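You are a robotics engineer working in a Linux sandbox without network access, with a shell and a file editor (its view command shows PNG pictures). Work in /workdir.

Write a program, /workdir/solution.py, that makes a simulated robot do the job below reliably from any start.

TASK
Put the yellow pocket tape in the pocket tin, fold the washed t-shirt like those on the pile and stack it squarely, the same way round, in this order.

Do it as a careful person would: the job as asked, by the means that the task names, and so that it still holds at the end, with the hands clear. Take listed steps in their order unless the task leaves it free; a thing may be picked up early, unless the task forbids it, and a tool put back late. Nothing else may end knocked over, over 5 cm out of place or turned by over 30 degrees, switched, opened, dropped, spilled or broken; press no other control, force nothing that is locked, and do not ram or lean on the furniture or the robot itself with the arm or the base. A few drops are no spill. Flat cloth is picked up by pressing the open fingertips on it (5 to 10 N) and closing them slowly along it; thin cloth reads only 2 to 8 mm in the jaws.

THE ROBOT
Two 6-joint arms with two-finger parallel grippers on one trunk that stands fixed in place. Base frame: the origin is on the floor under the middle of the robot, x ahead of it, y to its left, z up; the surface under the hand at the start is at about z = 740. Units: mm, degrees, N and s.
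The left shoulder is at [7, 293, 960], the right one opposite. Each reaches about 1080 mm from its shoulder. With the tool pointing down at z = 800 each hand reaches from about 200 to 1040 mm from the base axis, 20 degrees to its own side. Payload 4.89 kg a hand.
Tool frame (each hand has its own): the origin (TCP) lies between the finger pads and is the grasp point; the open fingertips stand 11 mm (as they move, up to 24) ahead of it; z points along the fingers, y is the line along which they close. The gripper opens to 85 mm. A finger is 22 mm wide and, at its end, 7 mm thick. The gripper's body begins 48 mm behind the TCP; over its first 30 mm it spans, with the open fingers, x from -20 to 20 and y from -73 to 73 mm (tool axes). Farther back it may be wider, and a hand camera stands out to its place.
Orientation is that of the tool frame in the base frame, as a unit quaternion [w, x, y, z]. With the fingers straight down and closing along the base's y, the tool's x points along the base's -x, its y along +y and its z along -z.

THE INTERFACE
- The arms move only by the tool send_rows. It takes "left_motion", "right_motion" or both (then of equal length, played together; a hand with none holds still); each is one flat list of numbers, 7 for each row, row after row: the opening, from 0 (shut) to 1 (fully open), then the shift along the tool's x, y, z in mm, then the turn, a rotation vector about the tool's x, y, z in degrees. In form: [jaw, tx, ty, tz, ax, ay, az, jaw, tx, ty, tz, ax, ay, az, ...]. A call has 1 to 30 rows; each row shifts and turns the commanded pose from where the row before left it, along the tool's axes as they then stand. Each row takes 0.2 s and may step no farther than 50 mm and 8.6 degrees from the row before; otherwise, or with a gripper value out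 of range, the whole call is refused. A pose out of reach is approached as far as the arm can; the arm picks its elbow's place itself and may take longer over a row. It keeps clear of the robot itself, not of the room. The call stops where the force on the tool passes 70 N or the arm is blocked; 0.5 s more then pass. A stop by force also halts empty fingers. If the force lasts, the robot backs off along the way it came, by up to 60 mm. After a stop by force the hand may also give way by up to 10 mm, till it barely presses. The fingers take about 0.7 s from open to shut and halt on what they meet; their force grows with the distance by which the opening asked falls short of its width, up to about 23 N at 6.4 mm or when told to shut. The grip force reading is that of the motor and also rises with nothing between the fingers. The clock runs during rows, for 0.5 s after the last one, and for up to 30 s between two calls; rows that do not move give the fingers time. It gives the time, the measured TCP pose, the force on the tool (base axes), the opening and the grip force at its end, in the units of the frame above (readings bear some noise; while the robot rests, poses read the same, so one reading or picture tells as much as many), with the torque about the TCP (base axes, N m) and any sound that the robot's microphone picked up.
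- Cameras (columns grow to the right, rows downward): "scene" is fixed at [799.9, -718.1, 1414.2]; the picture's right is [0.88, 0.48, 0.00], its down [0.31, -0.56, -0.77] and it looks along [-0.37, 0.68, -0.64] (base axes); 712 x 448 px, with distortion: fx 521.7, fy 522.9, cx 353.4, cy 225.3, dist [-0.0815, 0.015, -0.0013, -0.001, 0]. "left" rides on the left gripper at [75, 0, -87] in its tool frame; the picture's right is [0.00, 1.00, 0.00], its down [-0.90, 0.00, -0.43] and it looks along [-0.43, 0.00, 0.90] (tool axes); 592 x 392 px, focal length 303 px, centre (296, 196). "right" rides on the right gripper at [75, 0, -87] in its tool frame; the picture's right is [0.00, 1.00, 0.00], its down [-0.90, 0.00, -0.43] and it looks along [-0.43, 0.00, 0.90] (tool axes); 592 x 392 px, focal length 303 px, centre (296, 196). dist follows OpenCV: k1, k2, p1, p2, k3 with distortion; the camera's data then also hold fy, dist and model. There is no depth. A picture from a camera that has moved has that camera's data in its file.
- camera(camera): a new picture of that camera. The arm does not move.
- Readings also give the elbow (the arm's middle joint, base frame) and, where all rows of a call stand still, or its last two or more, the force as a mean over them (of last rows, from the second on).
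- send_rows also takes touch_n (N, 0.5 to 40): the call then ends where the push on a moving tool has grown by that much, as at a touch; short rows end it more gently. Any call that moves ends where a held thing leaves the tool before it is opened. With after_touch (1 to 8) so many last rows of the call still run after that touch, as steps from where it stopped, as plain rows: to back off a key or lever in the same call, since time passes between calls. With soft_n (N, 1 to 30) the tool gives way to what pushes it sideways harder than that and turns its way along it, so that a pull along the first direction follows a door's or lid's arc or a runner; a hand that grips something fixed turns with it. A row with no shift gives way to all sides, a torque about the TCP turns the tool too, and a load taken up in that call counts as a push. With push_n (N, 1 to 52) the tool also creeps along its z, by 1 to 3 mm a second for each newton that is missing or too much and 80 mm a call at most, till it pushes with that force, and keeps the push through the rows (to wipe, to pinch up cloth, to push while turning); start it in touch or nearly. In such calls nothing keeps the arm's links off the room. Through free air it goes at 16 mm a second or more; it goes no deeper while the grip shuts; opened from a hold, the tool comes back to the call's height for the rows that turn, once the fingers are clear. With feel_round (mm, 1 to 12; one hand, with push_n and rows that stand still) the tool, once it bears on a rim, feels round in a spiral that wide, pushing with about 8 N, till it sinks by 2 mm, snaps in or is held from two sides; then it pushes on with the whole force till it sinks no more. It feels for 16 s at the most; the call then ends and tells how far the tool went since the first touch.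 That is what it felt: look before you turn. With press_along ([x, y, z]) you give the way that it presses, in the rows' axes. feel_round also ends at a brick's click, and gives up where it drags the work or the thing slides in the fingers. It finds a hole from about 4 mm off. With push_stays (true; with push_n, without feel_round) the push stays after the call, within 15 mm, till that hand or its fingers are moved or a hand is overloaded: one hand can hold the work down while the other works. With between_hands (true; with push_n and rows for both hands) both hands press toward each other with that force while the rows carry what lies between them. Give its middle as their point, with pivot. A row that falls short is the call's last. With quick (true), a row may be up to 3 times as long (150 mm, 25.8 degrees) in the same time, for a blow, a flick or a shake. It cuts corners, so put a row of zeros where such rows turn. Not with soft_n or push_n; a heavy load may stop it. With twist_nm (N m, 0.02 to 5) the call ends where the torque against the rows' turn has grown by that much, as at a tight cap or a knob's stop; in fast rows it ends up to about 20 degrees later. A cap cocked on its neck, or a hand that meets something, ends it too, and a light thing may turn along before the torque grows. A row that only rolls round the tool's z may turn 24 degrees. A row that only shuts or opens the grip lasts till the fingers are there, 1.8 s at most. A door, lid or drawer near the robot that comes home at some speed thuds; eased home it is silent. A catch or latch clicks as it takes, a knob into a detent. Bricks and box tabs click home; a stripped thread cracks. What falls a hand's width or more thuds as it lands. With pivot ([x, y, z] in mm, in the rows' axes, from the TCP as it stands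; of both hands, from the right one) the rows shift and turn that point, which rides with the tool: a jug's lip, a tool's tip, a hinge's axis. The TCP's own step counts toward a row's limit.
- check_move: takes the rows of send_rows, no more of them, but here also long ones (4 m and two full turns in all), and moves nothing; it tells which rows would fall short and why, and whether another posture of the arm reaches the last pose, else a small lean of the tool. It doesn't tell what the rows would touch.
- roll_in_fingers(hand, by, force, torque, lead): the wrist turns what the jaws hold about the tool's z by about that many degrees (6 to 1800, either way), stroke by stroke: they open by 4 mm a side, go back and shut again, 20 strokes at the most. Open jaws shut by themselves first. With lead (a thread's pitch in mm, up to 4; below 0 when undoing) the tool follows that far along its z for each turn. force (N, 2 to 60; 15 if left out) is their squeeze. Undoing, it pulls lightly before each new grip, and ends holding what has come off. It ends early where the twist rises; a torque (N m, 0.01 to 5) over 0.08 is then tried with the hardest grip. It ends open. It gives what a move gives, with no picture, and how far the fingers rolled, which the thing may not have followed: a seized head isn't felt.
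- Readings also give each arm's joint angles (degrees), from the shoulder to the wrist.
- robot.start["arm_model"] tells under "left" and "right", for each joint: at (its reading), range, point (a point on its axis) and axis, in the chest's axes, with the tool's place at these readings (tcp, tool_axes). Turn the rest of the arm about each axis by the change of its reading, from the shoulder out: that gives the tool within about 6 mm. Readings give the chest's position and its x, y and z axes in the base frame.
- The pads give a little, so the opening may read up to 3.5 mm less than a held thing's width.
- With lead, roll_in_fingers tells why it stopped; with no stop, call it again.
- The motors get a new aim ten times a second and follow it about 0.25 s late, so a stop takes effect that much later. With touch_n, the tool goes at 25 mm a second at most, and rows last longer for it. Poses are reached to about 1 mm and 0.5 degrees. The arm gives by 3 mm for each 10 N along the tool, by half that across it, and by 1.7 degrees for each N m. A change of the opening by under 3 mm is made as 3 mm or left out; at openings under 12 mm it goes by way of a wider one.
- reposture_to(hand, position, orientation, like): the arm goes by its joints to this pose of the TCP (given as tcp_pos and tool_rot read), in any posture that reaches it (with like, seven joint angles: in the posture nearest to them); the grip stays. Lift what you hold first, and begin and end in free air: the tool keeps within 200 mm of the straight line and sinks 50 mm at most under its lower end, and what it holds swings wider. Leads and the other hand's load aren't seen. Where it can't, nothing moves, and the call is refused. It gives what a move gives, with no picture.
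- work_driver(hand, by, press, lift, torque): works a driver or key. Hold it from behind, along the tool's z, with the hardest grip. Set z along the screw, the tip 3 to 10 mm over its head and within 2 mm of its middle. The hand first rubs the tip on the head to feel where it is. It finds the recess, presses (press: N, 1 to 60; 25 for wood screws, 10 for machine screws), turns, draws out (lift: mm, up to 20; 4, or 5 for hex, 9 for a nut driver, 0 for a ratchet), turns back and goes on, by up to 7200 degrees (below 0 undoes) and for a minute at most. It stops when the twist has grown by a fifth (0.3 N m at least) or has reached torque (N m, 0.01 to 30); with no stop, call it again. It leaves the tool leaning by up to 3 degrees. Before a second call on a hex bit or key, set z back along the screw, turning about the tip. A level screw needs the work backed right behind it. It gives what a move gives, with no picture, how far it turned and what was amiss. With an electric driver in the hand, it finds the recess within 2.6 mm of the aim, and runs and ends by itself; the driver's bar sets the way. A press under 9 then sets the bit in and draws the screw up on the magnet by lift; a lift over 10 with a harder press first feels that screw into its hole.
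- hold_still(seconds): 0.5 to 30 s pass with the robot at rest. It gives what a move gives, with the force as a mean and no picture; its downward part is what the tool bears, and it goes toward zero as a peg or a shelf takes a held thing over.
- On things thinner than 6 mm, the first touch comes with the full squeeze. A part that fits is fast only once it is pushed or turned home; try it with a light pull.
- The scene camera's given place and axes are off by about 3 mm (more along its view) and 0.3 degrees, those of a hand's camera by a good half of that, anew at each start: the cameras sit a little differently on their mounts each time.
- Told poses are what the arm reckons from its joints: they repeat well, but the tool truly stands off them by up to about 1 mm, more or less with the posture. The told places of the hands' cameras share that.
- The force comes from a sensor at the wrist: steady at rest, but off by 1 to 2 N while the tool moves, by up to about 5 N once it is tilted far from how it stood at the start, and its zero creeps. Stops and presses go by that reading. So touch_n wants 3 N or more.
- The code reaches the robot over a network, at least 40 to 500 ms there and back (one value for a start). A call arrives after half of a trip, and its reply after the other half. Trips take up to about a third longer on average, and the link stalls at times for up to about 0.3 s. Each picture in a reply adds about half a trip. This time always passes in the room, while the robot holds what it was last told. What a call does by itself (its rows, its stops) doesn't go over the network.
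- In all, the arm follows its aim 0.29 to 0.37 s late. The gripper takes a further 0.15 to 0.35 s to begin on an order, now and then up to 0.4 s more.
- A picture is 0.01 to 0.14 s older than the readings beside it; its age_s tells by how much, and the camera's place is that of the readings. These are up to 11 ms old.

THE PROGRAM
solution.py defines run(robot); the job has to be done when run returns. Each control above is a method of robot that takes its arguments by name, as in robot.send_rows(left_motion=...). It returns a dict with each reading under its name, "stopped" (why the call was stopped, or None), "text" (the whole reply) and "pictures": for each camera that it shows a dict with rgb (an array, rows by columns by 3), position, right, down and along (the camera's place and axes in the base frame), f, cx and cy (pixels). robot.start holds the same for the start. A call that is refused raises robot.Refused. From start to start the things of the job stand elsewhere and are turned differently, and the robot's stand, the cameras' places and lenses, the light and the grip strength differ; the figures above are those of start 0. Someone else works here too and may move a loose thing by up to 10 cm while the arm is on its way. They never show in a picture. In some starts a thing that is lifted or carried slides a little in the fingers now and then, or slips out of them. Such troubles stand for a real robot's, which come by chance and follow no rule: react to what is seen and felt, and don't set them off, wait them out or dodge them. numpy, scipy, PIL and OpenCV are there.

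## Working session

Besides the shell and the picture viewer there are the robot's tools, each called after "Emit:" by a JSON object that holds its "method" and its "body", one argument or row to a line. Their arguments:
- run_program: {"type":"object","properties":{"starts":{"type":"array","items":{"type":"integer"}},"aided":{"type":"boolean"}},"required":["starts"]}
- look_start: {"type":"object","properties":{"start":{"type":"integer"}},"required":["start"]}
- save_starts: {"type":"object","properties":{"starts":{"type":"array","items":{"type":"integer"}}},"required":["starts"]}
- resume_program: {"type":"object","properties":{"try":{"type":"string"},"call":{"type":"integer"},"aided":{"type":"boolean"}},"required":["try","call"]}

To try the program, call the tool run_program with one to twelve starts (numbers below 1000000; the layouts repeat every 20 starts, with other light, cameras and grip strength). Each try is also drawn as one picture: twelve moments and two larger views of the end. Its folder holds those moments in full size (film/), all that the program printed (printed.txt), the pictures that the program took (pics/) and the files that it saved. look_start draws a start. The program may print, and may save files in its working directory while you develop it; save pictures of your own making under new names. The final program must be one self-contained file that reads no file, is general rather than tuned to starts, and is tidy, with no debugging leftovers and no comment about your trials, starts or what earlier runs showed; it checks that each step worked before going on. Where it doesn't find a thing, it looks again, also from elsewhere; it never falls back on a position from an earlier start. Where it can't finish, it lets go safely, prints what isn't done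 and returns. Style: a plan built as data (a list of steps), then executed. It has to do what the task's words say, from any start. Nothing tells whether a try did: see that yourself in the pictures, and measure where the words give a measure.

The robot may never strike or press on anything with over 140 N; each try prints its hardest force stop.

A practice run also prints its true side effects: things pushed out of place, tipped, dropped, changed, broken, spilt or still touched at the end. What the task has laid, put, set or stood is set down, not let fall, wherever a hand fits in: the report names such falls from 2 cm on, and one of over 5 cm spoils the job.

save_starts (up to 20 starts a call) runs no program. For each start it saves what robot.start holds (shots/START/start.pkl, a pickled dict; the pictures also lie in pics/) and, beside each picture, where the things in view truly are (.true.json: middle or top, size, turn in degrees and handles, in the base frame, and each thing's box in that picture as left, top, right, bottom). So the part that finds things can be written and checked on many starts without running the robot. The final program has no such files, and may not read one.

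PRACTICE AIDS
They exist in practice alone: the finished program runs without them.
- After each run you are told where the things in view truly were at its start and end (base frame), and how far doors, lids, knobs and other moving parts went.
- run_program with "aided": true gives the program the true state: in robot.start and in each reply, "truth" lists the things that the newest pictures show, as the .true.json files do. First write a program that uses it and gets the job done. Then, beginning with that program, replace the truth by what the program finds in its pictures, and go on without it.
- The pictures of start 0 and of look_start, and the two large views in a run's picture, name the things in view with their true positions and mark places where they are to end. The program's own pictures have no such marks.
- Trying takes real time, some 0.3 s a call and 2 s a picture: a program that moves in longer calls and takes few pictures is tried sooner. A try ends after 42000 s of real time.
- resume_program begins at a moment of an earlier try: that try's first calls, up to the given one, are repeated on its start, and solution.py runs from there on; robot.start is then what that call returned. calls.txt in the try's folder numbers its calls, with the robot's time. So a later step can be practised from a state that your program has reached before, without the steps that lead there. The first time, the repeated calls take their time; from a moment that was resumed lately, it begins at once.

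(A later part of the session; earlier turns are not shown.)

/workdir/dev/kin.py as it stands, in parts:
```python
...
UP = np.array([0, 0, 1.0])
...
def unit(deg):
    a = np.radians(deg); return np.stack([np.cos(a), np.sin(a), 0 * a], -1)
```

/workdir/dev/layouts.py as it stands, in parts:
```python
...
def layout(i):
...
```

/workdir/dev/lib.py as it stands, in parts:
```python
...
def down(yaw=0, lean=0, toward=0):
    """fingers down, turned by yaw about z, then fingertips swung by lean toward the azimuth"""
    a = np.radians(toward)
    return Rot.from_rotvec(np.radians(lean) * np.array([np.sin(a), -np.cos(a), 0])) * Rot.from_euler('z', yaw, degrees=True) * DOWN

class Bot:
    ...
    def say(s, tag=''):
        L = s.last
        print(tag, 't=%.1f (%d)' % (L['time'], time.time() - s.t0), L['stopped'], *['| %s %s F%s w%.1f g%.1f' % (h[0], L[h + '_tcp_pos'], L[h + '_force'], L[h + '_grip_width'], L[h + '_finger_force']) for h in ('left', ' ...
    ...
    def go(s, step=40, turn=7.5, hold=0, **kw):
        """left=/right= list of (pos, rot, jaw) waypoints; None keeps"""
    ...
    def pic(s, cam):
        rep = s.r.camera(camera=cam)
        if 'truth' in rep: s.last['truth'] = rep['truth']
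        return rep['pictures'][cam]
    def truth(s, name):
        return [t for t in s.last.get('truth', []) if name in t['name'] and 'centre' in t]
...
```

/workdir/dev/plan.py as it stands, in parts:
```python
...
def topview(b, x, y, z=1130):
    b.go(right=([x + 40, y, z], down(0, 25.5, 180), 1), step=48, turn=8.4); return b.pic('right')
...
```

```bash
cd /workdir; cat dev/plan.py; cat dev/e6.py; cat dev/mk.sh; cat dev/layouts.py; cat dev/ortho.py; cat dev/mont.py
```

```text
from scipy.optimize import minimize
def rect(c, ang, a, b):
    u, n = unit(ang)[:2], unit(ang + 90)[:2]
    return np.array([c[:2] + i * a / 2 * u + j * b / 2 * n for i, j in ((1, 1), (-1, 1), (-1, -1), (1, -1))])
def sep(P, Q):
    best = -1e9
    for A, B in ((P, Q), (Q, P)):
        for k in range(4):
            d = A[(k + 1) % 4] - A[k]; n = np.array([d[1], -d[0]]) / np.linalg.norm(d); best = max(best, ((B - A[k]) @ n).min())
    return best
def pen(a, t): return (np.maximum(0, t - np.asarray(a)) ** 2).sum()
def interp(K, t): return np.stack([np.interp(t, np.arange(len(K)), K[:, k]) for k in range(K.shape[1])], 1)
class Line:
    """two hands holding a line; keys are rows of x, y, h, theta, roll left, roll right"""
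    def __init__(s, span, pl, pr, flip=False): s.span, s.pl, s.pr, s.flip = span, pl, pr, flip
    def poses(s, K):
        C = K[:, :3] + [0, 0, 746]; u = unit(K[:, 3]) * s.span / 2
        return C - u, grip_rot(K[:, 3], s.pl, K[:, 4]), C + u, grip_rot(K[:, 3], s.pr, K[:, 5], s.flip)
    def margins(s, K):
        a, A, b, B = s.poses(interp(K, np.arange(0, len(K) - 0.9, 0.5)))
        return margins(a, A.as_matrix(), b, B.as_matrix())[0]
    def run(s, b, K, step=35, hold=0):
        t = np.linspace(0, len(K) - 1, 60 * len(K)); a, A, c, C = s.poses(interp(K, t))
        ang = lambda R: np.degrees((R[:-1].inv() * R[1:]).magnitude())
        d = np.max([np.linalg.norm(np.diff(a, axis=0), axis=1) / step, np.linalg.norm(np.diff(c, axis=0), axis=1) / step, ang(A) / 7, ang(C) / 7], 0)
        d = np.r_[0, np.cumsum(d + 1e-9)]; n = int(np.ceil(d[-1])) + 2
        w = np.r_[1 / 3, 2 / 3, np.ones(max(0, n - 4)), 2 / 3, 1 / 3]; w = np.cumsum(w) / w.sum() * d[-1]
        a, A, c, C = s.poses(interp(K, np.r_[np.interp(w, d, t), [t[-1]] * hold]))
        return b.play({'left': [(a[i], A[i], 0) for i in range(len(a))], 'right': [(c[i], C[i], 0) for i in range(len(a))]})
def room(S, L):
    return [sep(S, rect(np.array(L['tin']), L['tin'][2], 130, 100)), sep(S, rect(np.array(L['pile']), L['pile'][2], 385, 305)), S[:, 0].min() - L['hem'] + 35, L['hem'] + 762 - S[:, 0].max()]
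def side_keys(v, L, P):
    x, y, th, pL, pR = v[:5]; r = v[5:11].reshape(3, 2); mid = v[11:14]
    c = np.array([x, y, 0]); n = unit(th + 90); c0 = np.array([L['hem'] + 333, L['cy'] + 143, 0])
    K = np.array([[*c0[:2], 20, 0, 0, 0], [*(c0 + c + 111 * n)[:2] / 2 + mid[:2], 230, th / 2 + mid[2], *r[0]], [*(c + 111 * n)[:2], 545, th, *r[1]],
                  [*(c - 143 * n)[:2], 291, th, *r[2]], [*(c + 113 * n)[:2], 35, th, P['roll'], P['roll']], [*(c + 143 * n)[:2], 32, th, P['roll'], P['roll']]])
    return Line(605, pL, pR), K
def plan_sides(L, P):
    def cost(v):
        line, K = side_keys(v, L, P); x, y, th = v[:3]; c = np.array([x, y, 766]); n = unit(th + 90)
        mc = Line(226, v[14], v[15], True).margins(np.array([[x, y, 20, th - 90, 0, 0], [x, y, 200, th - 90, 0, 0]]))
        return pen(line.margins(K), 30) + pen(mc, 30) + pen(room(rect(c, th, 690, 290), L), 25) + 0.2 * (v[3:5] ** 2).sum() + 0.02 * (v[5:11] ** 2).sum() + 0.002 * (v[11:13] ** 2).sum() + .02 * v[13] ** 2 + 0.2 * (v[14:] ** 2).sum()
    r = min((minimize(cost, np.r_[L['hem'] + 340, L['cy'], th, 0, 15, np.zeros(11)], method='BFGS', options=dict(maxiter=50, eps=0.05)) for th in (-30, -55)), key=lambda r: r.fun)
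    line, K = side_keys(r.x, L, P); print('sides', r.fun, np.round(r.x), np.round(line.margins(K).min(0)))
    return r.x[:3], line, K
def cross_keys(v, S, P):
    x, y, ph, pL, pR = v[:5]; u = unit(ph); e = np.array([x, y, 0]); c0 = np.array([*S[:2], 0])
    K = np.array([[*c0[:2], 20, S[2] - 90, 0, 0], [*(c0 + e + 360 * u)[:2] / 2, 200, (S[2] + ph) / 2 - 90, *v[5:7]], [*(e + 360 * u)[:2], 390, ph - 90, *v[7:9]],
                  [*(e + 20 * u)[:2], 50, ph - 90, P['roll2'], P['roll2']], [x, y, 42, ph - 90, P['roll2'], P['roll2']]])
    return Line(226, pL, pR, True), K
def plan_cross(L, S, P, want):
    def cost(v):
        line, K = cross_keys(v, S, P); c = np.r_[v[:2], 0] + 182 * unit(v[2])
        return pen(line.margins(K), 25) + pen(room(rect(c, v[2], 370, 290), L), 25) + 0.2 * (v[3:5] ** 2).sum() + 0.02 * (v[5:9] ** 2).sum() + 0.002 * ((v[:2] - want[:2]) ** 2).sum() + 0.2 * (v[2] - want[2]) ** 2
    r = minimize(cost, np.r_[want, np.zeros(6)], method='BFGS', options=dict(maxiter=60, eps=0.05))
    line, K = cross_keys(r.x, S, P); print('cross', r.fun, np.round(r.x), np.round(line.margins(K).min(0)))
    return r.x[:3], line, K

def pinch(b, spots, opening=0.5, z=742, push=7):
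    def low(R):
        M = R.as_matrix(); return (11 + 13 * np.sqrt(1 - opening ** 2)) * -M[2, 2] + 11 * abs(M[2, 0])
    b.go(**{h: [(np.r_[p[:2], z + 90], R, opening), (np.r_[p[:2], z + low(R) + 20], R, opening)] for h, (p, R) in spots.items()}, step=45)
    b.go(**{h: (np.r_[p[:2], z + low(R) + 4], R, opening) for h, (p, R) in spots.items()}, step=10); b.say('above')
    n = int(round(opening / 0.125))
    b.still({h: [opening] * 4 + list(np.linspace(opening, 0, n + 1)[1:]) + [0] for h in spots}, push_n=push); b.say('shut')
def release(b, hands, opening=0.4):
    b.still({h: [opening] for h in hands}); b.say('open')
    b.go(**{h: [(b.pos(h) - b.rot(h).apply([0, 0, 35]),), (b.pos(h) - b.rot(h).apply([0, 0, 35]) + [0, 0, 70],)] for h in hands}, step=35); b.say('off')
def topview(b, x, y, z=1130):
    b.go(right=([x + 40, y, z], down(0, 25.5, 180), 1), step=48, turn=8.4); return b.pic('right')
def tape_aided(b):
    t = b.truth('tape')[0]; tin = b.truth('tin')[0]
    yaw = (t['yaw'] + 45) % 90 - 45; p = t['centre'][:2]
    b.go(left=[(p + [860], down(yaw), .95), (p + [766],)], step=45); b.still({'left': [.5]}); b.say('tape')
    yaw = (tin['yaw'] + 90 + 90) % 180 - 90; q = tin['centre'][:2]
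    b.go(left=[(p + [830],), (q + [830], down(yaw)), (q + [776],)]); b.go(left=(q + [760],), step=3, touch_n=4); b.say('set')
    b.still({'left': [.78]}); b.go(left=(q + [900],)); b.say('tape done')
def layout_aided(b):
    sh = b.truth('washed')[0]; cx, cy = sh['centre'][:2]; tin = b.truth('tin')[0]
    topview(b, cx - 140, cy - 500); p = max(b.truth('folded'), key=lambda t: t['centre'][2]); b.pic('scene')
    return dict(hem=cx - 367, cy=cy, tin=(*tin['centre'][:2], tin['yaw']), pile=(*p['centre'][:2], p['yaw'] + 90))
def glide(b, K, flip, step=35, hold=0):
    """right hand through rows of x, y, z, theta, pitch, roll"""
    K = np.array(K, float); R = grip_rot(K[:, 3], K[:, 4], K[:, 5], flip)
    print('   reach', np.round(skeleton('right', K[:, :3], R.as_matrix())[1]))
    return b.go(right=[(K[i, :3], R[i], 0) for i in range(len(K))], step=step, hold=hold)

VAR = {(288, 157): dict(roll=0, roll2=0, how='T1', op=1.0), (292, 149): dict(roll=-25, roll2=25, how='T1', op=0.5),
       (269, 178): dict(roll=0, roll2=25, how='hang'), (322, 275): dict(roll=-25, roll2=25, how='drag'),
       (383, 127): dict(roll=0, roll2=0, how='mid'), (394, 154): dict(roll=-25, roll2=0, how='drag')}
def run(robot):
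    import os; print(os.getcwd())
    b = Bot(robot)
    P = VAR[tuple(int(v) for v in b.truth('tape')[0]['centre'][:2])]; print(P)
    L = layout_aided(b); tape_aided(b)
    S, line, K = plan_sides(L, P)
    a, A, c, C = line.poses(K)
    b.go(left=(a[0] + [0, 60, 100], A[0]), right=(c[0] + [0, 0, 150], C[0]), step=48)
    pinch(b, {'left': (a[0], A[0]), 'right': (c[0], C[0])})
    line.run(b, K[:3], 40, 3); b.say('up'); b.pic('scene'); b.cloth()
    line.run(b, K[2:4], 35); b.say('rev'); b.pic('scene'); b.cloth()
    line.run(b, K[3:], 35); b.say('laid')
    release(b, ['left', 'right'])
    b.go(left=([450, 250, 1000], down(0)), step=48); topview(b, *S[:2], 1170); b.cloth(); b.say('strip')
    u, n = unit(S[2]), unit(S[2] + 90)
    pile = np.array([*L['pile'][:2], 799 + 4]); ph = L['pile'][2]; up, npl = unit(ph), unit(ph + 90); Z = UP
    watch = b.look('left', [pile[0] + 120, max(pile[1] + 660, -120), 1100], pile + [0, 0, 100], 1)
    def see(tag): b.say(tag); b.pic('left'); b.cloth()
    def mid_carry(p0, th0):
        e = pile - 181 * up
        glide(b, [[*p0[:2], 950, th0 - 90, 0, 0], [*(p0 * .6 + .4 * (e + 350 * up))[:2], 1190, (th0 + ph) / 2 - 90, 0, 10], [*(e + 350 * up + 390 * Z), ph - 90, 0, 25]], True, 40, 2)
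        b.go(left=watch, step=48, turn=8.4); see('hang')
        glide(b, [[*(e + 175 * up + 215 * Z), ph - 90, 0, 25]], True); see('half')
        glide(b, [[*(e + 15 * up + 55 * Z), ph - 90, 0, 25], [*(e + 42 * Z), ph - 90, 0, 25]], True); see('laid')
    if P['how'] == 'T1':
        p0 = np.r_[S[:2], 0]
        pinch(b, {'right': (p0, grip_rot(S[2] - 90, 0, 0, True))}, P['op'], z=744)
        mid_carry(p0, S[2])
    else:
        E, line, K = plan_cross(L, S, P, np.array([L['hem'] + 200, L['cy'] - 120, -20 if P['how'] == 'drag' else -30]))
        a, A, c, C = line.poses(K)
        b.go(left=(a[0] + [0, 30, 130], A[0]), right=(c[0] + [0, 0, 130], C[0]), step=48)
        pinch(b, {'left': (a[0], A[0]), 'right': (c[0], C[0])}, z=745)
        line.run(b, K[:3], 40, 2); b.say('up'); b.pic('scene'); b.cloth()
        line.run(b, K[2:], 35); b.say('laid')
        release(b, ['left', 'right'] if P['how'] == 'mid' else ['left'])
        g = pile - 181 * up - 113 * npl; p0 = c[-1]; r2 = P['roll2']
        if P['how'] == 'mid':
            b.go(left=([450, 250, 1000], down(0)), step=48); topview(b, *(np.r_[E[:2], 0] + 180 * unit(E[2]))[:2]); b.cloth()
            p0 = np.r_[E[:2], 0] + 30 * unit(E[2])
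            pinch(b, {'right': (p0, grip_rot(E[2] - 90, 0, 0, True))}, 0.5, z=750)
            mid_carry(p0, E[2])
        elif P['how'] == 'hang':
            b.go(left=watch, step=48, turn=8.4); see('packet')
            d0, d = unit(E[2] + 32), unit(ph + 32)
            glide(b, [[*(p0 + 60 * d0 + 200 * Z), E[2] - 70, 20, 10]], True); see('lift')
            glide(b, [[*(p0 + 130 * d0 + 450 * Z), E[2] - 58, 32, 15], [*(g + 410 * d + 470 * Z), ph - 58, 32, 30]], True, 40, 2); see('hang')
            glide(b, [[*(g + 200 * d + 240 * Z), ph - 65, 25, 25]], True); see('half')
            glide(b, [[*(g + 15 * d + 55 * Z), ph - 90, 0, 25], [*(g + 42 * Z), ph - 90, 0, 25]], True); see('laid')
        else:
            b.go(left=watch, step=48, turn=8.4); see('packet')
            glide(b, [[*(p0 * .8 + g * .2)[:2], 890, E[2] - 90, 10, 10], [*(p0 * .5 + g * .5)[:2] + [30, -30], 880, E[2] - 90, 10, 10]], True); see('half')
            glide(b, [[*(g + 42 * Z), ph - 90, 0, 25]], True); see('laid')
    release(b, ['right'])
    topview(b, *pile[:2], 1100); see('end')
#!/bin/bash
cat /workdir/dev/lib.py "$@" > /workdir/solution.py
import json,numpy as np
PILE={0:(518,-887,-93),1:(458,-738,-106),2:(561,-800,-89),3:(448,-759,-101),4:(541,-856,-89),5:(480,-746,-106),6:(587,-823,-94),7:(422,-690,-85),8:(584,-806,-90),9:(558,-677,-98),10:(541,-810,-101),11:(651,-755,-79)}
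def layout(i):
    T={}
    for c in ['scene','left','right']:
        for t in json.load(open(f'/workdir/shots/{i}/pics/000_{c}.true.json'))['things']:
            if 'centre' in t: T[t['name'].split()[0]]=t
    cx,cy=T['washed']['centre'][:2]; hem=cx-367
    p=PILE.get(i,(hem+280,cy-510,-90))
    return dict(hem=hem,cy=cy,tin=(*T['pocket']['centre'][:2],T['pocket']['yaw']),pile=(p[0],p[1],p[2]+90))
import numpy as np, cv2, json
def load(f):
    d=json.load(open(f.replace('.png','.json'))); d={k:(np.array(v) if isinstance(v,list) else v) for k,v in d.items()}
    d['rgb']=cv2.imread(f)[...,::-1].copy(); return d
def project(c,P):
    v=P-c['position']; z=v@c['along']; z=np.where(z>1,z,1e-3); x=v@c['right']/z; y=v@c['down']/z
    if 'dist' in c:
        k1,k2,p1,p2,k3=c['dist']; r=x*x+y*y; g=1+k1*r+k2*r*r+k3*r**3
        x,y=x*g+2*p1*x*y+p2*(r+2*x*x), y*g+p1*(r+2*y*y)+2*p2*x*y
    return np.stack([c['f']*x+c['cx']-0.5,c.get('fy',c['f'])*y+c['cy']-0.5],-1)
def ortho(c,z,x0,x1,y0,y1,res=2.0,grid=100):
    """up = +x, left = +y"""
    X,Y=np.meshgrid(np.arange(x1,x0,-res),np.arange(y1,y0,-res),indexing='ij')
    uv=project(c,np.stack([X,Y,np.full_like(X,z)],-1)).astype(np.float32)
    im=cv2.remap(c['rgb'][...,::-1].copy(),uv[...,0],uv[...,1],cv2.INTER_CUBIC)
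    px=lambda x,y:(int(round((y1-y)/res)),int(round((x1-x)/res)))
    if grid:
        for x in range(int(np.ceil(x0/grid))*grid,int(x1),grid):
            cv2.putText(im,str(x),(0,px(x,0)[1]+4),0,0.4,(0,255,0),1)
            for y in range(int(np.ceil(y0/grid))*grid,int(y1),grid): cv2.drawMarker(im,px(x,y),(0,255,0),0,5)
        for y in range(int(np.ceil(y0/grid))*grid,int(y1),grid): cv2.putText(im,str(y),(px(0,y)[0]-15,12),0,0.4,(0,255,0),1)
    return im,px
import cv2,sys,numpy as np
def mont(files,cols,w,out,labels=None):
    ims=[]
    for i,f in enumerate(files):
        im=cv2.imread(f) if isinstance(f,str) else f
        h=int(im.shape[0]*w/im.shape[1]); im=cv2.resize(im,(w,h),interpolation=cv2.INTER_AREA)
        if labels: cv2.putText(im,str(labels[i]),(5,20),0,0.6,(0,0,255),2)
        ims.append(im)
    H=max(i.shape[0] for i in ims)
    ims=[cv2.copyMakeBorder(i,0,H-i.shape[0],0,0,0) for i in ims]
    while len(ims)%cols: ims.append(np.zeros_like(ims[0]))
    cv2.imwrite(out,np.vstack([np.hstack(ims[i:i+cols]) for i in range(0,len(ims),cols)]))
if __name__=='__main__':
    mont(sys.argv[4:],int(sys.argv[2]),int(sys.argv[3]),sys.argv[1],[f.split('/')[-1][:-4] for f in sys.argv[4:]])
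```

View /workdir/start0/pics/000_scene.png

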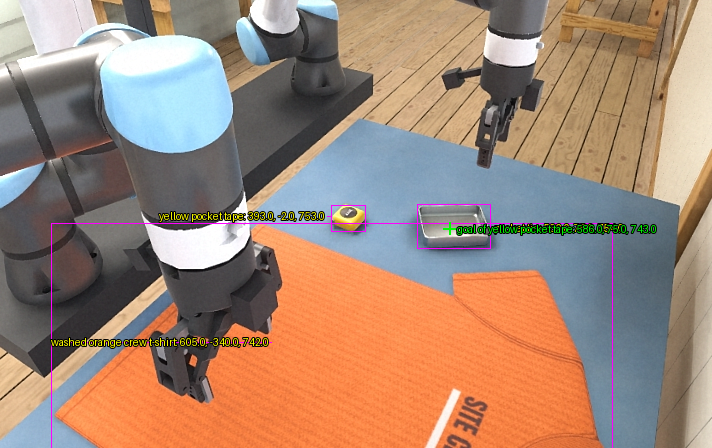

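```bash
cd /workdir; ls runs/007_start3 runs/007_start3/pics; cat runs/007_start3/printed.txt; cat runs/007_start3/calls.txt | cut -c1-160
```

```text
runs/007_start3:
calls.txt
film
film.png
pics
printed.txt
solution.py

runs/007_start3/pics:
000_left.json
000_left.png
000_right.json
000_right.png
000_scene.json
000_scene.png
002_right.json
002_right.png
003_scene.json
003_scene.png
019_scene.json
019_scene.png
021_scene.json
021_scene.png
029_right.json
029_right.png
037_scene.json
037_scene.png
044_left.json
044_left.png
046_left.json
046_left.png
049_left.json
049_left.png
054_right.json
054_right.png
055_left.json
055_left.png
/workdir/runs/007_start3
{'roll': -25, 'roll2': 25, 'how': 'drag'}
tape t=8.5 (19) None | l [321.1, 275.4, 766.8] F[0.1, -0.5, 1.0] w52.0 g34.3 | r [504.4, -690.1, 1130.7] F[0.6, -0.5, -0.5] w85.2 g0.1
set t=12.9 (30) stopped in row 5 (left hand): the force on the tool changed by as much as was asked; the commanded pose now lies on the row's line, as far along as the tool got | l [457.7, 156.2, 770.6] F[-0.3, -0.7, 1.3] w52.0 g34.9 | r [504.4, -690.2, 1130.6] F[-0.4, -0.5, -0.1] w85.2 g0.0
tape done t=16.0 (36) None | l [456.9, 156.0, 900.6] F[-0.3, 0.0, -0.1] w66.0 g0.1 | r [504.5, -690.1, 1130.6] F[-0.2, -0.5, -0.7] w85.2 g0.1
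sides 24.039327242255748 [ 567. -287.  -48.   -1.    3.    4.   -1.   -0.   29.    8.   -0.  -15.
  -15.   10.   -1.   -0.] [62. 88. 30.]
above t=35.4 (96) None | l [268.3, -46.8, 768.3] F[-0.2, 0.1, -0.1] w42.0 g0.0 | r [873.5, -46.4, 769.2] F[-0.6, 0.4, 0.4] w43.2 g0.0
shut t=43.9 (521) None | l [268.4, -47.5, 766.5] F[1.4, -0.3, 6.5] w3.6 g38.8 | r [874.0, -46.0, 766.1] F[-1.7, 0.3, 6.5] w4.0 g13.9
up t=49.2 (764) None | l [446.3, 10.9, 1287.5] F[0.2, -1.0, -0.5] w3.6 g38.7 | r [853.5, -434.4, 1286.8] F[-0.9, 0.7, -1.2] w3.6 g13.3
   cloth {'centre': [679.0, -232.0, 1086.0], 'top_z': 1279.0, 'own_corners': [[439.0, 47.0, 1185.0], [410.0, 21.0, 890.0], [782.0, -375.0, 775.0], [829.0, -351.0, 1066.0]], 'lies_open': 0.11, 'neck': [895.0, -448.0, 1131.0]}
rev t=53.1 (887) None | l [257.9, -159.7, 1036.6] F[0.0, -1.2, 0.2] w3.6 g38.8 | r [667.4, -607.6, 1036.1] F[-0.8, 0.1, -0.1] w3.6 g13.2
   cloth {'centre': [510.0, -385.0, 860.0], 'top_z': 1027.0, 'own_corners': [[256.0, -121.0, 935.0], [303.0, -78.0, 742.0], [768.0, -379.0, 742.0], [633.0, -528.0, 812.0]], 'lies_open': 0.33, 'neck': [695.0, -632.0, 878.0]}
laid t=58.1 (1125) None | l [467.7, 33.1, 778.6] F[0.0, -0.9, 0.2] w3.6 g39.3 | r [877.1, -414.4, 777.8] F[-0.3, -0.5, -0.1] w3.6 g12.9
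open t=59.8 (1196) None | l [467.7, 33.2, 778.6] F[-0.5, -0.4, 0.2] w34.4 g0.1 | r [878.1, -415.1, 777.7] F[-0.4, -0.6, -0.1] w33.6 g0.0
off t=61.3 (1226) None | l [479.0, 43.4, 881.0] F[0.2, -0.8, 0.9] w34.4 g0.0 | r [886.7, -403.5, 879.4] F[0.0, -0.1, -0.1] w33.6 g0.1
   cloth {'centre': [602.0, -301.0, 747.0], 'top_z': 765.0, 'own_corners': [[394.0, 2.0, 742.0], [318.0, -65.0, 742.0], [775.0, -368.0, 741.0], [679.0, -486.0, 745.0]], 'lies_open': 0.53, 'neck': [796.0, -540.0, 742.0]}
strip t=66.5 (1245) None | l [450.7, 249.2, 999.6] F[0.4, -0.5, 0.8] w34.4 g0.1 | r [606.4, -287.5, 1169.5] F[-0.3, -0.5, -0.6] w85.2 g0.0
cross 101.99444742411954 [ 452. -231.   -6.   -2.   -5.    8.   -0.   42.   17.] [85. 24. 35.]
above t=79.0 (1300) None | l [650.6, -210.6, 771.2] F[0.2, -0.4, 0.8] w42.4 g0.0 | r [485.1, -363.1, 772.0] F[-0.4, 0.5, 1.0] w42.4 g0.1
shut t=87.5 (1650) None | l [650.7, -210.9, 768.4] F[0.1, -0.3, 7.4] w7.2 g26.6 | r [485.2, -362.8, 766.3] F[-0.1, -0.2, 5.6] w2.8 g18.3
up t=91.8 (1788) None | l [823.8, -155.6, 1131.2] F[0.6, -0.9, 0.2] w6.4 g23.2 | r [799.9, -379.8, 1132.0] F[-0.8, 0.5, -0.8] w2.8 g17.6
   cloth {'centre': [828.0, -267.0, 949.0], 'top_z': 1126.0, 'own_corners': [[843.0, -178.0, 791.0], [788.0, -440.0, 776.0], [814.0, -307.0, 827.0], [813.0, -267.0, 868.0]], 'lies_open': 0.09, 'neck': [854.0, -263.0, 784.0]}
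laid t=96.5 (1911) None | l [464.7, -120.0, 787.3] F[1.0, 0.2, -0.2] w6.4 g22.1 | r [440.9, -342.6, 788.3] F[0.0, 0.8, 0.8] w2.8 g17.1
open t=98.2 (1959) None | l [464.5, -120.2, 787.1] F[0.2, -0.1, 0.2] w34.4 g0.1 | r [441.0, -342.6, 788.2] F[-0.3, 0.9, 0.4] w2.8 g17.1
off t=99.8 (1998) None | l [449.2, -119.5, 889.4] F[-0.2, -0.6, 0.1] w34.4 g0.0 | r [441.0, -342.5, 788.2] F[-0.4, 0.5, 0.8] w2.8 g17.3
packet t=104.7 (2116) None | l [549.8, -195.9, 1038.9] F[1.8, -1.7, 2.1] w85.2 g0.0 | r [441.1, -342.6, 788.2] F[-0.9, 0.7, 0.4] w2.8 g17.4
   cloth {'centre': [616.0, -248.0, 753.0], 'top_z': 793.0, 'own_corners': [[775.0, -167.0, 746.0], [734.0, -442.0, 749.0], [724.0, -299.0, 746.0], [679.0, -254.0, 746.0]], 'lies_open': 0.32, 'neck': [792.0, -263.0, 742.0]}
   reach [104. 106.]
half t=108.2 (2202) None | l [550.0, -194.9, 1039.1] F[2.8, -1.6, 2.4] w85.2 g0.0 | r [375.0, -619.8, 879.6] F[-0.2, 0.6, -0.3] w2.8 g17.5
   cloth {'centre': [458.0, -476.0, 763.0], 'top_z': 864.0, 'own_corners': [[550.0, -321.0, 745.0], [655.0, -579.0, 750.0], [574.0, -462.0, 746.0], [512.0, -446.0, 745.0]], 'lies_open': 0.29, 'neck': [613.0, -400.0, 742.0]}
   reach [175.]
laid t=111.1 (2279) None | l [550.0, -194.9, 1039.1] F[2.0, -1.4, 2.0] w85.2 g0.0 | r [247.6, -835.0, 846.0] F[-0.1, 1.2, 0.7] w2.8 g17.5
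   cloth {'centre': [328.0, -647.0, 790.0], 'top_z': 838.0, 'own_corners': [[405.0, -494.0, 746.0], [503.0, -618.0, 809.0], [429.0, -604.0, 811.0], [381.0, -601.0, 802.0]], 'lies_open': 0.28, 'neck': [466.0, -583.0, 771.0]}
open t=113.2 (2332) None | l [550.0, -194.9, 1039.1] F[2.1, -0.8, 1.9] w85.2 g0.0 | r [247.9, -834.9, 845.8] F[-0.4, 0.2, 0.6] w33.6 g0.0
   !! right hand out of reach, approached as far as the arm can: row 1 (row 1: joint 6 at its end (1 is at the shoulder); short by 22.0 mm and 0.0 degrees)
off t=114.3 (2356) None | l [550.0, -194.8, 1039.1] F[2.2, -1.3, 2.0] w85.2 g0.0 | r [244.6, -834.0, 857.8] F[-0.7, 0.8, 0.5] w33.6 g0.0
end t=118.3 (2365) None | l [549.9, -195.0, 1039.1] F[2.8, -1.6, 2.4] w85.2 g0.0 | r [486.0, -759.3, 1101.2] F[-0.2, -0.4, -0.6] w85.2 g0.1
   cloth {'centre': [328.0, -646.0, 788.0], 'top_z': 834.0, 'own_corners': [[405.0, -494.0, 746.0], [503.0, -618.0, 808.0], [429.0, -604.0, 811.0], [381.0, -600.0, 801.0]], 'lies_open': 0.28, 'neck': [466.0, -583.0, 770.0]}
1 2.9 s send_rows
2 3.2 s camera
3 3.6 s camera
4 6.8 s send_rows
5 8.5 s send_rows
6 11.2 s send_rows
7 12.9 s send_rows
8 14.4 s send_rows
9 16.0 s send_rows
10 32.3 s send_rows
11 34.1 s send_rows
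12 35.4 s send_rows
13 43.9 s send_rows
14 49.2 s send_rows
15 49.5 s camera
16 53.1 s send_rows
17 53.4 s camera
18 58.1 s send_rows
19 59.8 s send_rows
20 61.3 s send_rows
21 63.8 s send_rows
22 66.5 s send_rows
23 66.8 s camera
24 75.3 s send_rows
25 77.8 s send_rows
26 79.0 s send_rows
27 87.5 s send_rows
28 91.8 s send_rows
29 92.1 s camera
30 96.5 s send_rows
31 98.2 s send_rows
32 99.8 s send_rows
33 104.7 s send_rows
34 104.9 s camera
35 108.2 s send_rows
36 108.5 s camera
37 111.1 s send_rows
38 111.4 s camera
39 113.2 s send_rows
40 114.3 s send_rows
41 118.3 s send_rows
42 118.5 s camera
43 118.9 s camera
```

View /workdir/runs/007_start3/film.png

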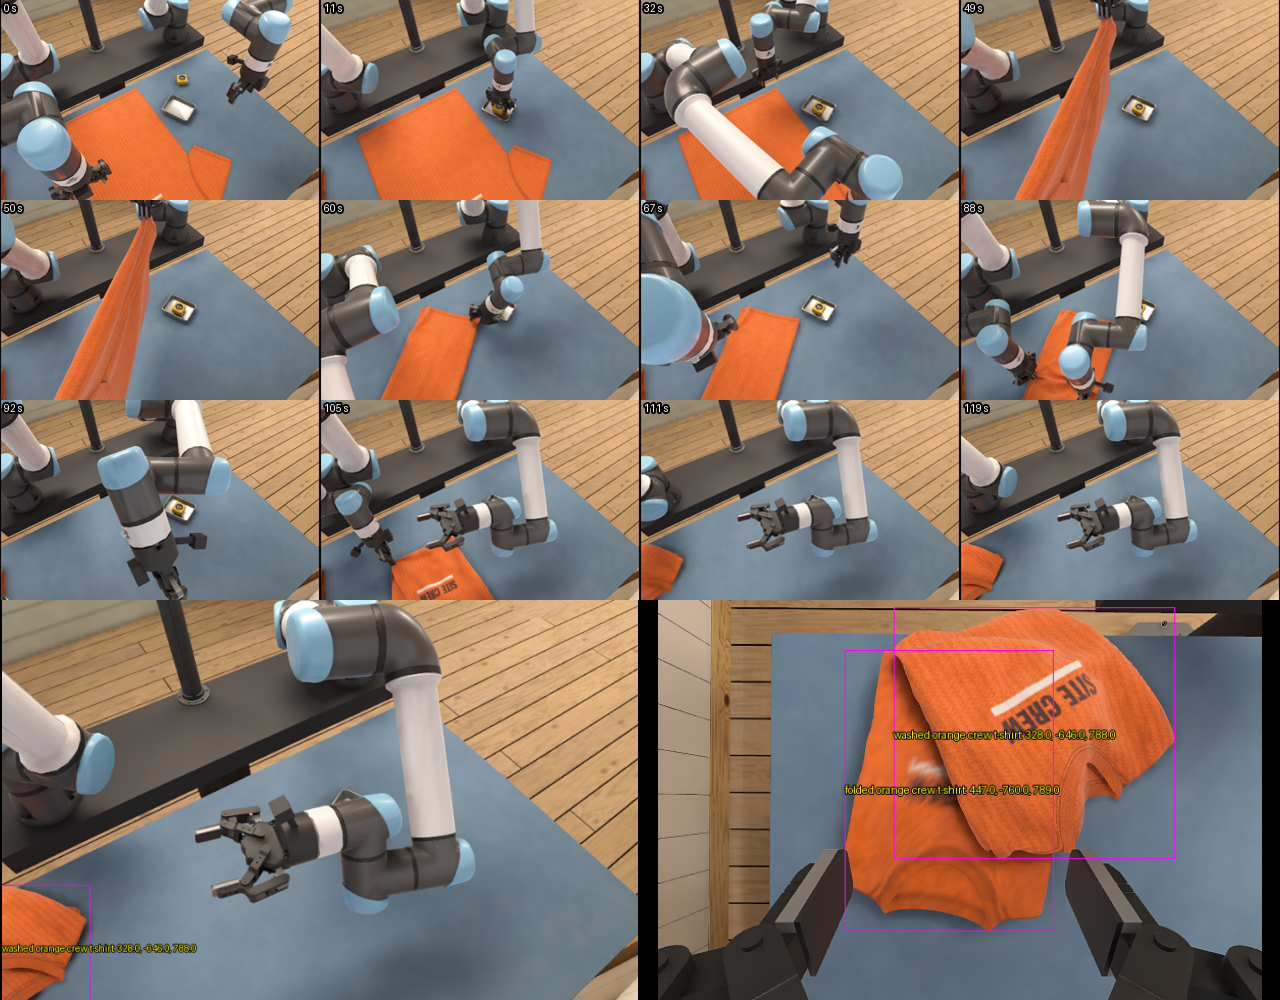

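```bash
cd /workdir/dev; python3 -c "
from layouts import *
for i in range(20):
    L=layout(i); print(i,L['hem'],L['cy'],'tin',np.round(np.array(L['tin'])-[L['hem'],L['cy'],0]),'pile',np.round(np.array(L['pile'])-[L['hem'],L['cy'],0]))
"; cat ../runs/006_start0/printed.txt | head -30; sed -n 1,60p e5.py; cat ../shots/0/pics/000_right.true.json | head -80
```

```text
0 238.0 -340.0 tin [348. 415.  32.] pile [ 280. -547.   -3.]
1 238.0 -190.0 tin [297. 396.  -1.] pile [ 220. -548.  -16.]
2 288.0 -240.0 tin [283. 453.  -8.] pile [ 273. -560.    1.]
3 238.0 -190.0 tin [219. 346.  26.] pile [ 210. -569.  -11.]
4 338.0 -290.0 tin [321. 450.  17.] pile [ 203. -566.    1.]
5 238.0 -190.0 tin [283. 415.  -8.] pile [ 242. -556.  -16.]
6 288.0 -240.0 tin [278. 391. -25.] pile [ 299. -583.   -4.]
7 238.0 -190.0 tin [249. 419. -36.] pile [ 184. -500.    5.]
8 338.0 -290.0 tin [233. 321. -11.] pile [ 246. -516.    0.]
9 338.0 -140.0 tin [175. 327. -17.] pile [ 220. -537.   -8.]
10 288.0 -240.0 tin [251. 499. -28.] pile [ 253. -570.  -11.]
11 388.0 -190.0 tin [274. 445. -32.] pile [ 263. -565.   11.]
12 288.0 -290.0 tin [252. 448.  32.] pile [ 280. -510.    0.]
13 338.0 -140.0 tin [227. 340.   9.] pile [ 280. -510.    0.]
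14 338.0 -240.0 tin [325. 444. -30.] pile [ 280. -510.    0.]
15 288.0 -140.0 tin [308. 491.  -4.] pile [ 280. -510.    0.]
16 338.0 -190.0 tin [220. 448.  -6.] pile [ 280. -510.    0.]
17 338.0 -340.0 tin [212. 487.   9.] pile [ 280. -510.    0.]
18 338.0 -190.0 tin [229. 344.  18.] pile [ 280. -510.    0.]
19 288.0 -240.0 tin [236. 329.  27.] pile [ 280. -510.    0.]
PILE [(280.0, -547.0, 789.0, -93.0, [286.0, 372.0, 20.0])]

def run(robot):
    b = Bot(robot)
    sh = b.truth('washed')[0]; cx, cy = sh['centre'][:2]
    b.go(right=([cx - 100, cy - 430, 1200], down(0, 25.5, 180)), left=([cx - 100, cy + 430, 1200], down(0, 25.5, 180)))
    L = b.pic('left'); R = b.pic('right')
    print('PILE', [(t['centre'][0] - cx + 367, t['centre'][1] - cy, t['centre'][2], t['yaw'], t['size']) for t in b.truth('folded')])
    pickle.dump({'left': L, 'right': R, 'truth': b.last['truth']}, open('views.pkl', 'wb'))
{"time_s": 0.0, "things": [{"name": "yellow pocket tape", "centre": [393.0, -2.0, 753.0], "size": [52.0, 52.0, 26.0], "yaw": -92.0, "tilt": 0, "foot_top_z": [740.0, 766.0]}, {"name": "pocket tin", "top": [586.0, 75.0, 743.0], "size": [90.0, 120.0], "yaw": -58.0}, {"name": "washed orange crew t-shirt", "centre": [605.0, -340.0, 742.0], "corners": [[238.0, -91.0, 742.0], [238.0, -589.0, 742.0], [778.0, -712.0, 742.0], [778.0, 32.0, 742.0]], "top_z": 747.0, "own_corners": [[238.0, -91.0, 742.0], [238.0, -589.0, 742.0], [788.0, -702.0, 741.0], [787.0, 22.0, 741.0]], "lies_open": 1.0, "neck": [919.0, -340.0, 742.0], "box": [162, 0, 592, 361]}, {"name": "pocket tin", "centre": [586.0, 75.0, 754.0], "size": [130.0, 100.0, 28.0], "yaw": 32.0, "tilt": 0, "foot_top_z": [740.0, 768.0]}, {"name": "folded orange crew t-shirt", "centre": [518.0, -887.0, 789.0], "size": [286.0, 372.0, 20.0],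 "yaw": -93.0, "tilt": 0, "foot_top_z": [779.0, 799.0], "box": [0, 0, 72, 259]}]}
```

```bash
cd /workdir; cat > dev/e7.py <<'EOF'
def piles(b, tag):
    b.pic('right'); print(tag, [(t['centre'], t['yaw'], t['tilt']) for t in b.truth('folded')])
def shove(b, c, ph, side, dist, lean, step):
    n = unit(ph + 90) * side; R = down(ph - 90, lean, ph + 90 * side); a = np.radians(lean)
    z = 744.5 + 11 * (np.cos(a) + np.sin(a)); off = 143 + 11 * (np.cos(a) + np.sin(a))
    p = np.r_[c[:2], z] - (off + 25) * n
    b.go(right=[(np.r_[p[:2], 900], R, 1), (p + [0, 0, 20],)], step=45); b.go(right=(p,), step=10); b.say('down')
    b.go(right=(p + 30 * n,), step=6); b.say('met'); b.pic('right')
    b.go(right=(p + (25 + dist) * n,), step=step); b.say('pushed'); b.pic('right')
    b.go(right=[(p + dist * n,), (p + dist * n + 150 * UP,)], step=30)
    return np.r_[c[:2], 0] + dist * n
def run(robot):
    import os; k = int(os.getcwd().split('start')[-1])
    b = Bot(robot)
    sh = b.truth('washed')[0]; cx, cy = sh['centre'][:2]
    b.go(right=([cx - 100, cy - 430, 1200], down(0, 25.5, 180)), left=([cx - 100, cy + 430, 1200], down(0, 25.5, 180)))
    L = b.pic('left'); R = b.pic('right')
    print('PILE', [(t['centre'], t['yaw'], t['size']) for t in b.truth('folded')])
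    pickle.dump({'left': L, 'right': R, 'truth': b.last['truth']}, open('views.pkl', 'wb'))
    p = max(b.truth('folded'), key=lambda t: t['centre'][2]); c = np.array(p['centre']); ph = p['yaw'] + 90
    lean = (0, 15, 25, 15)[k % 4]; step = (10, 10, 20, 25)[k % 4]; print('lean', lean, 'step', step)
    for side, dist in ((-1, 110), (1, 170), (-1, 60)):
        c = shove(b, c, ph, side, dist, lean, step); print('want', np.round(c))
        topview(b, c[0], c[1], 1100); piles(b, 'got')
EOF
dev/mk.sh dev/kin.py dev/plan.py dev/e7.py
```

```text
(no output)
```

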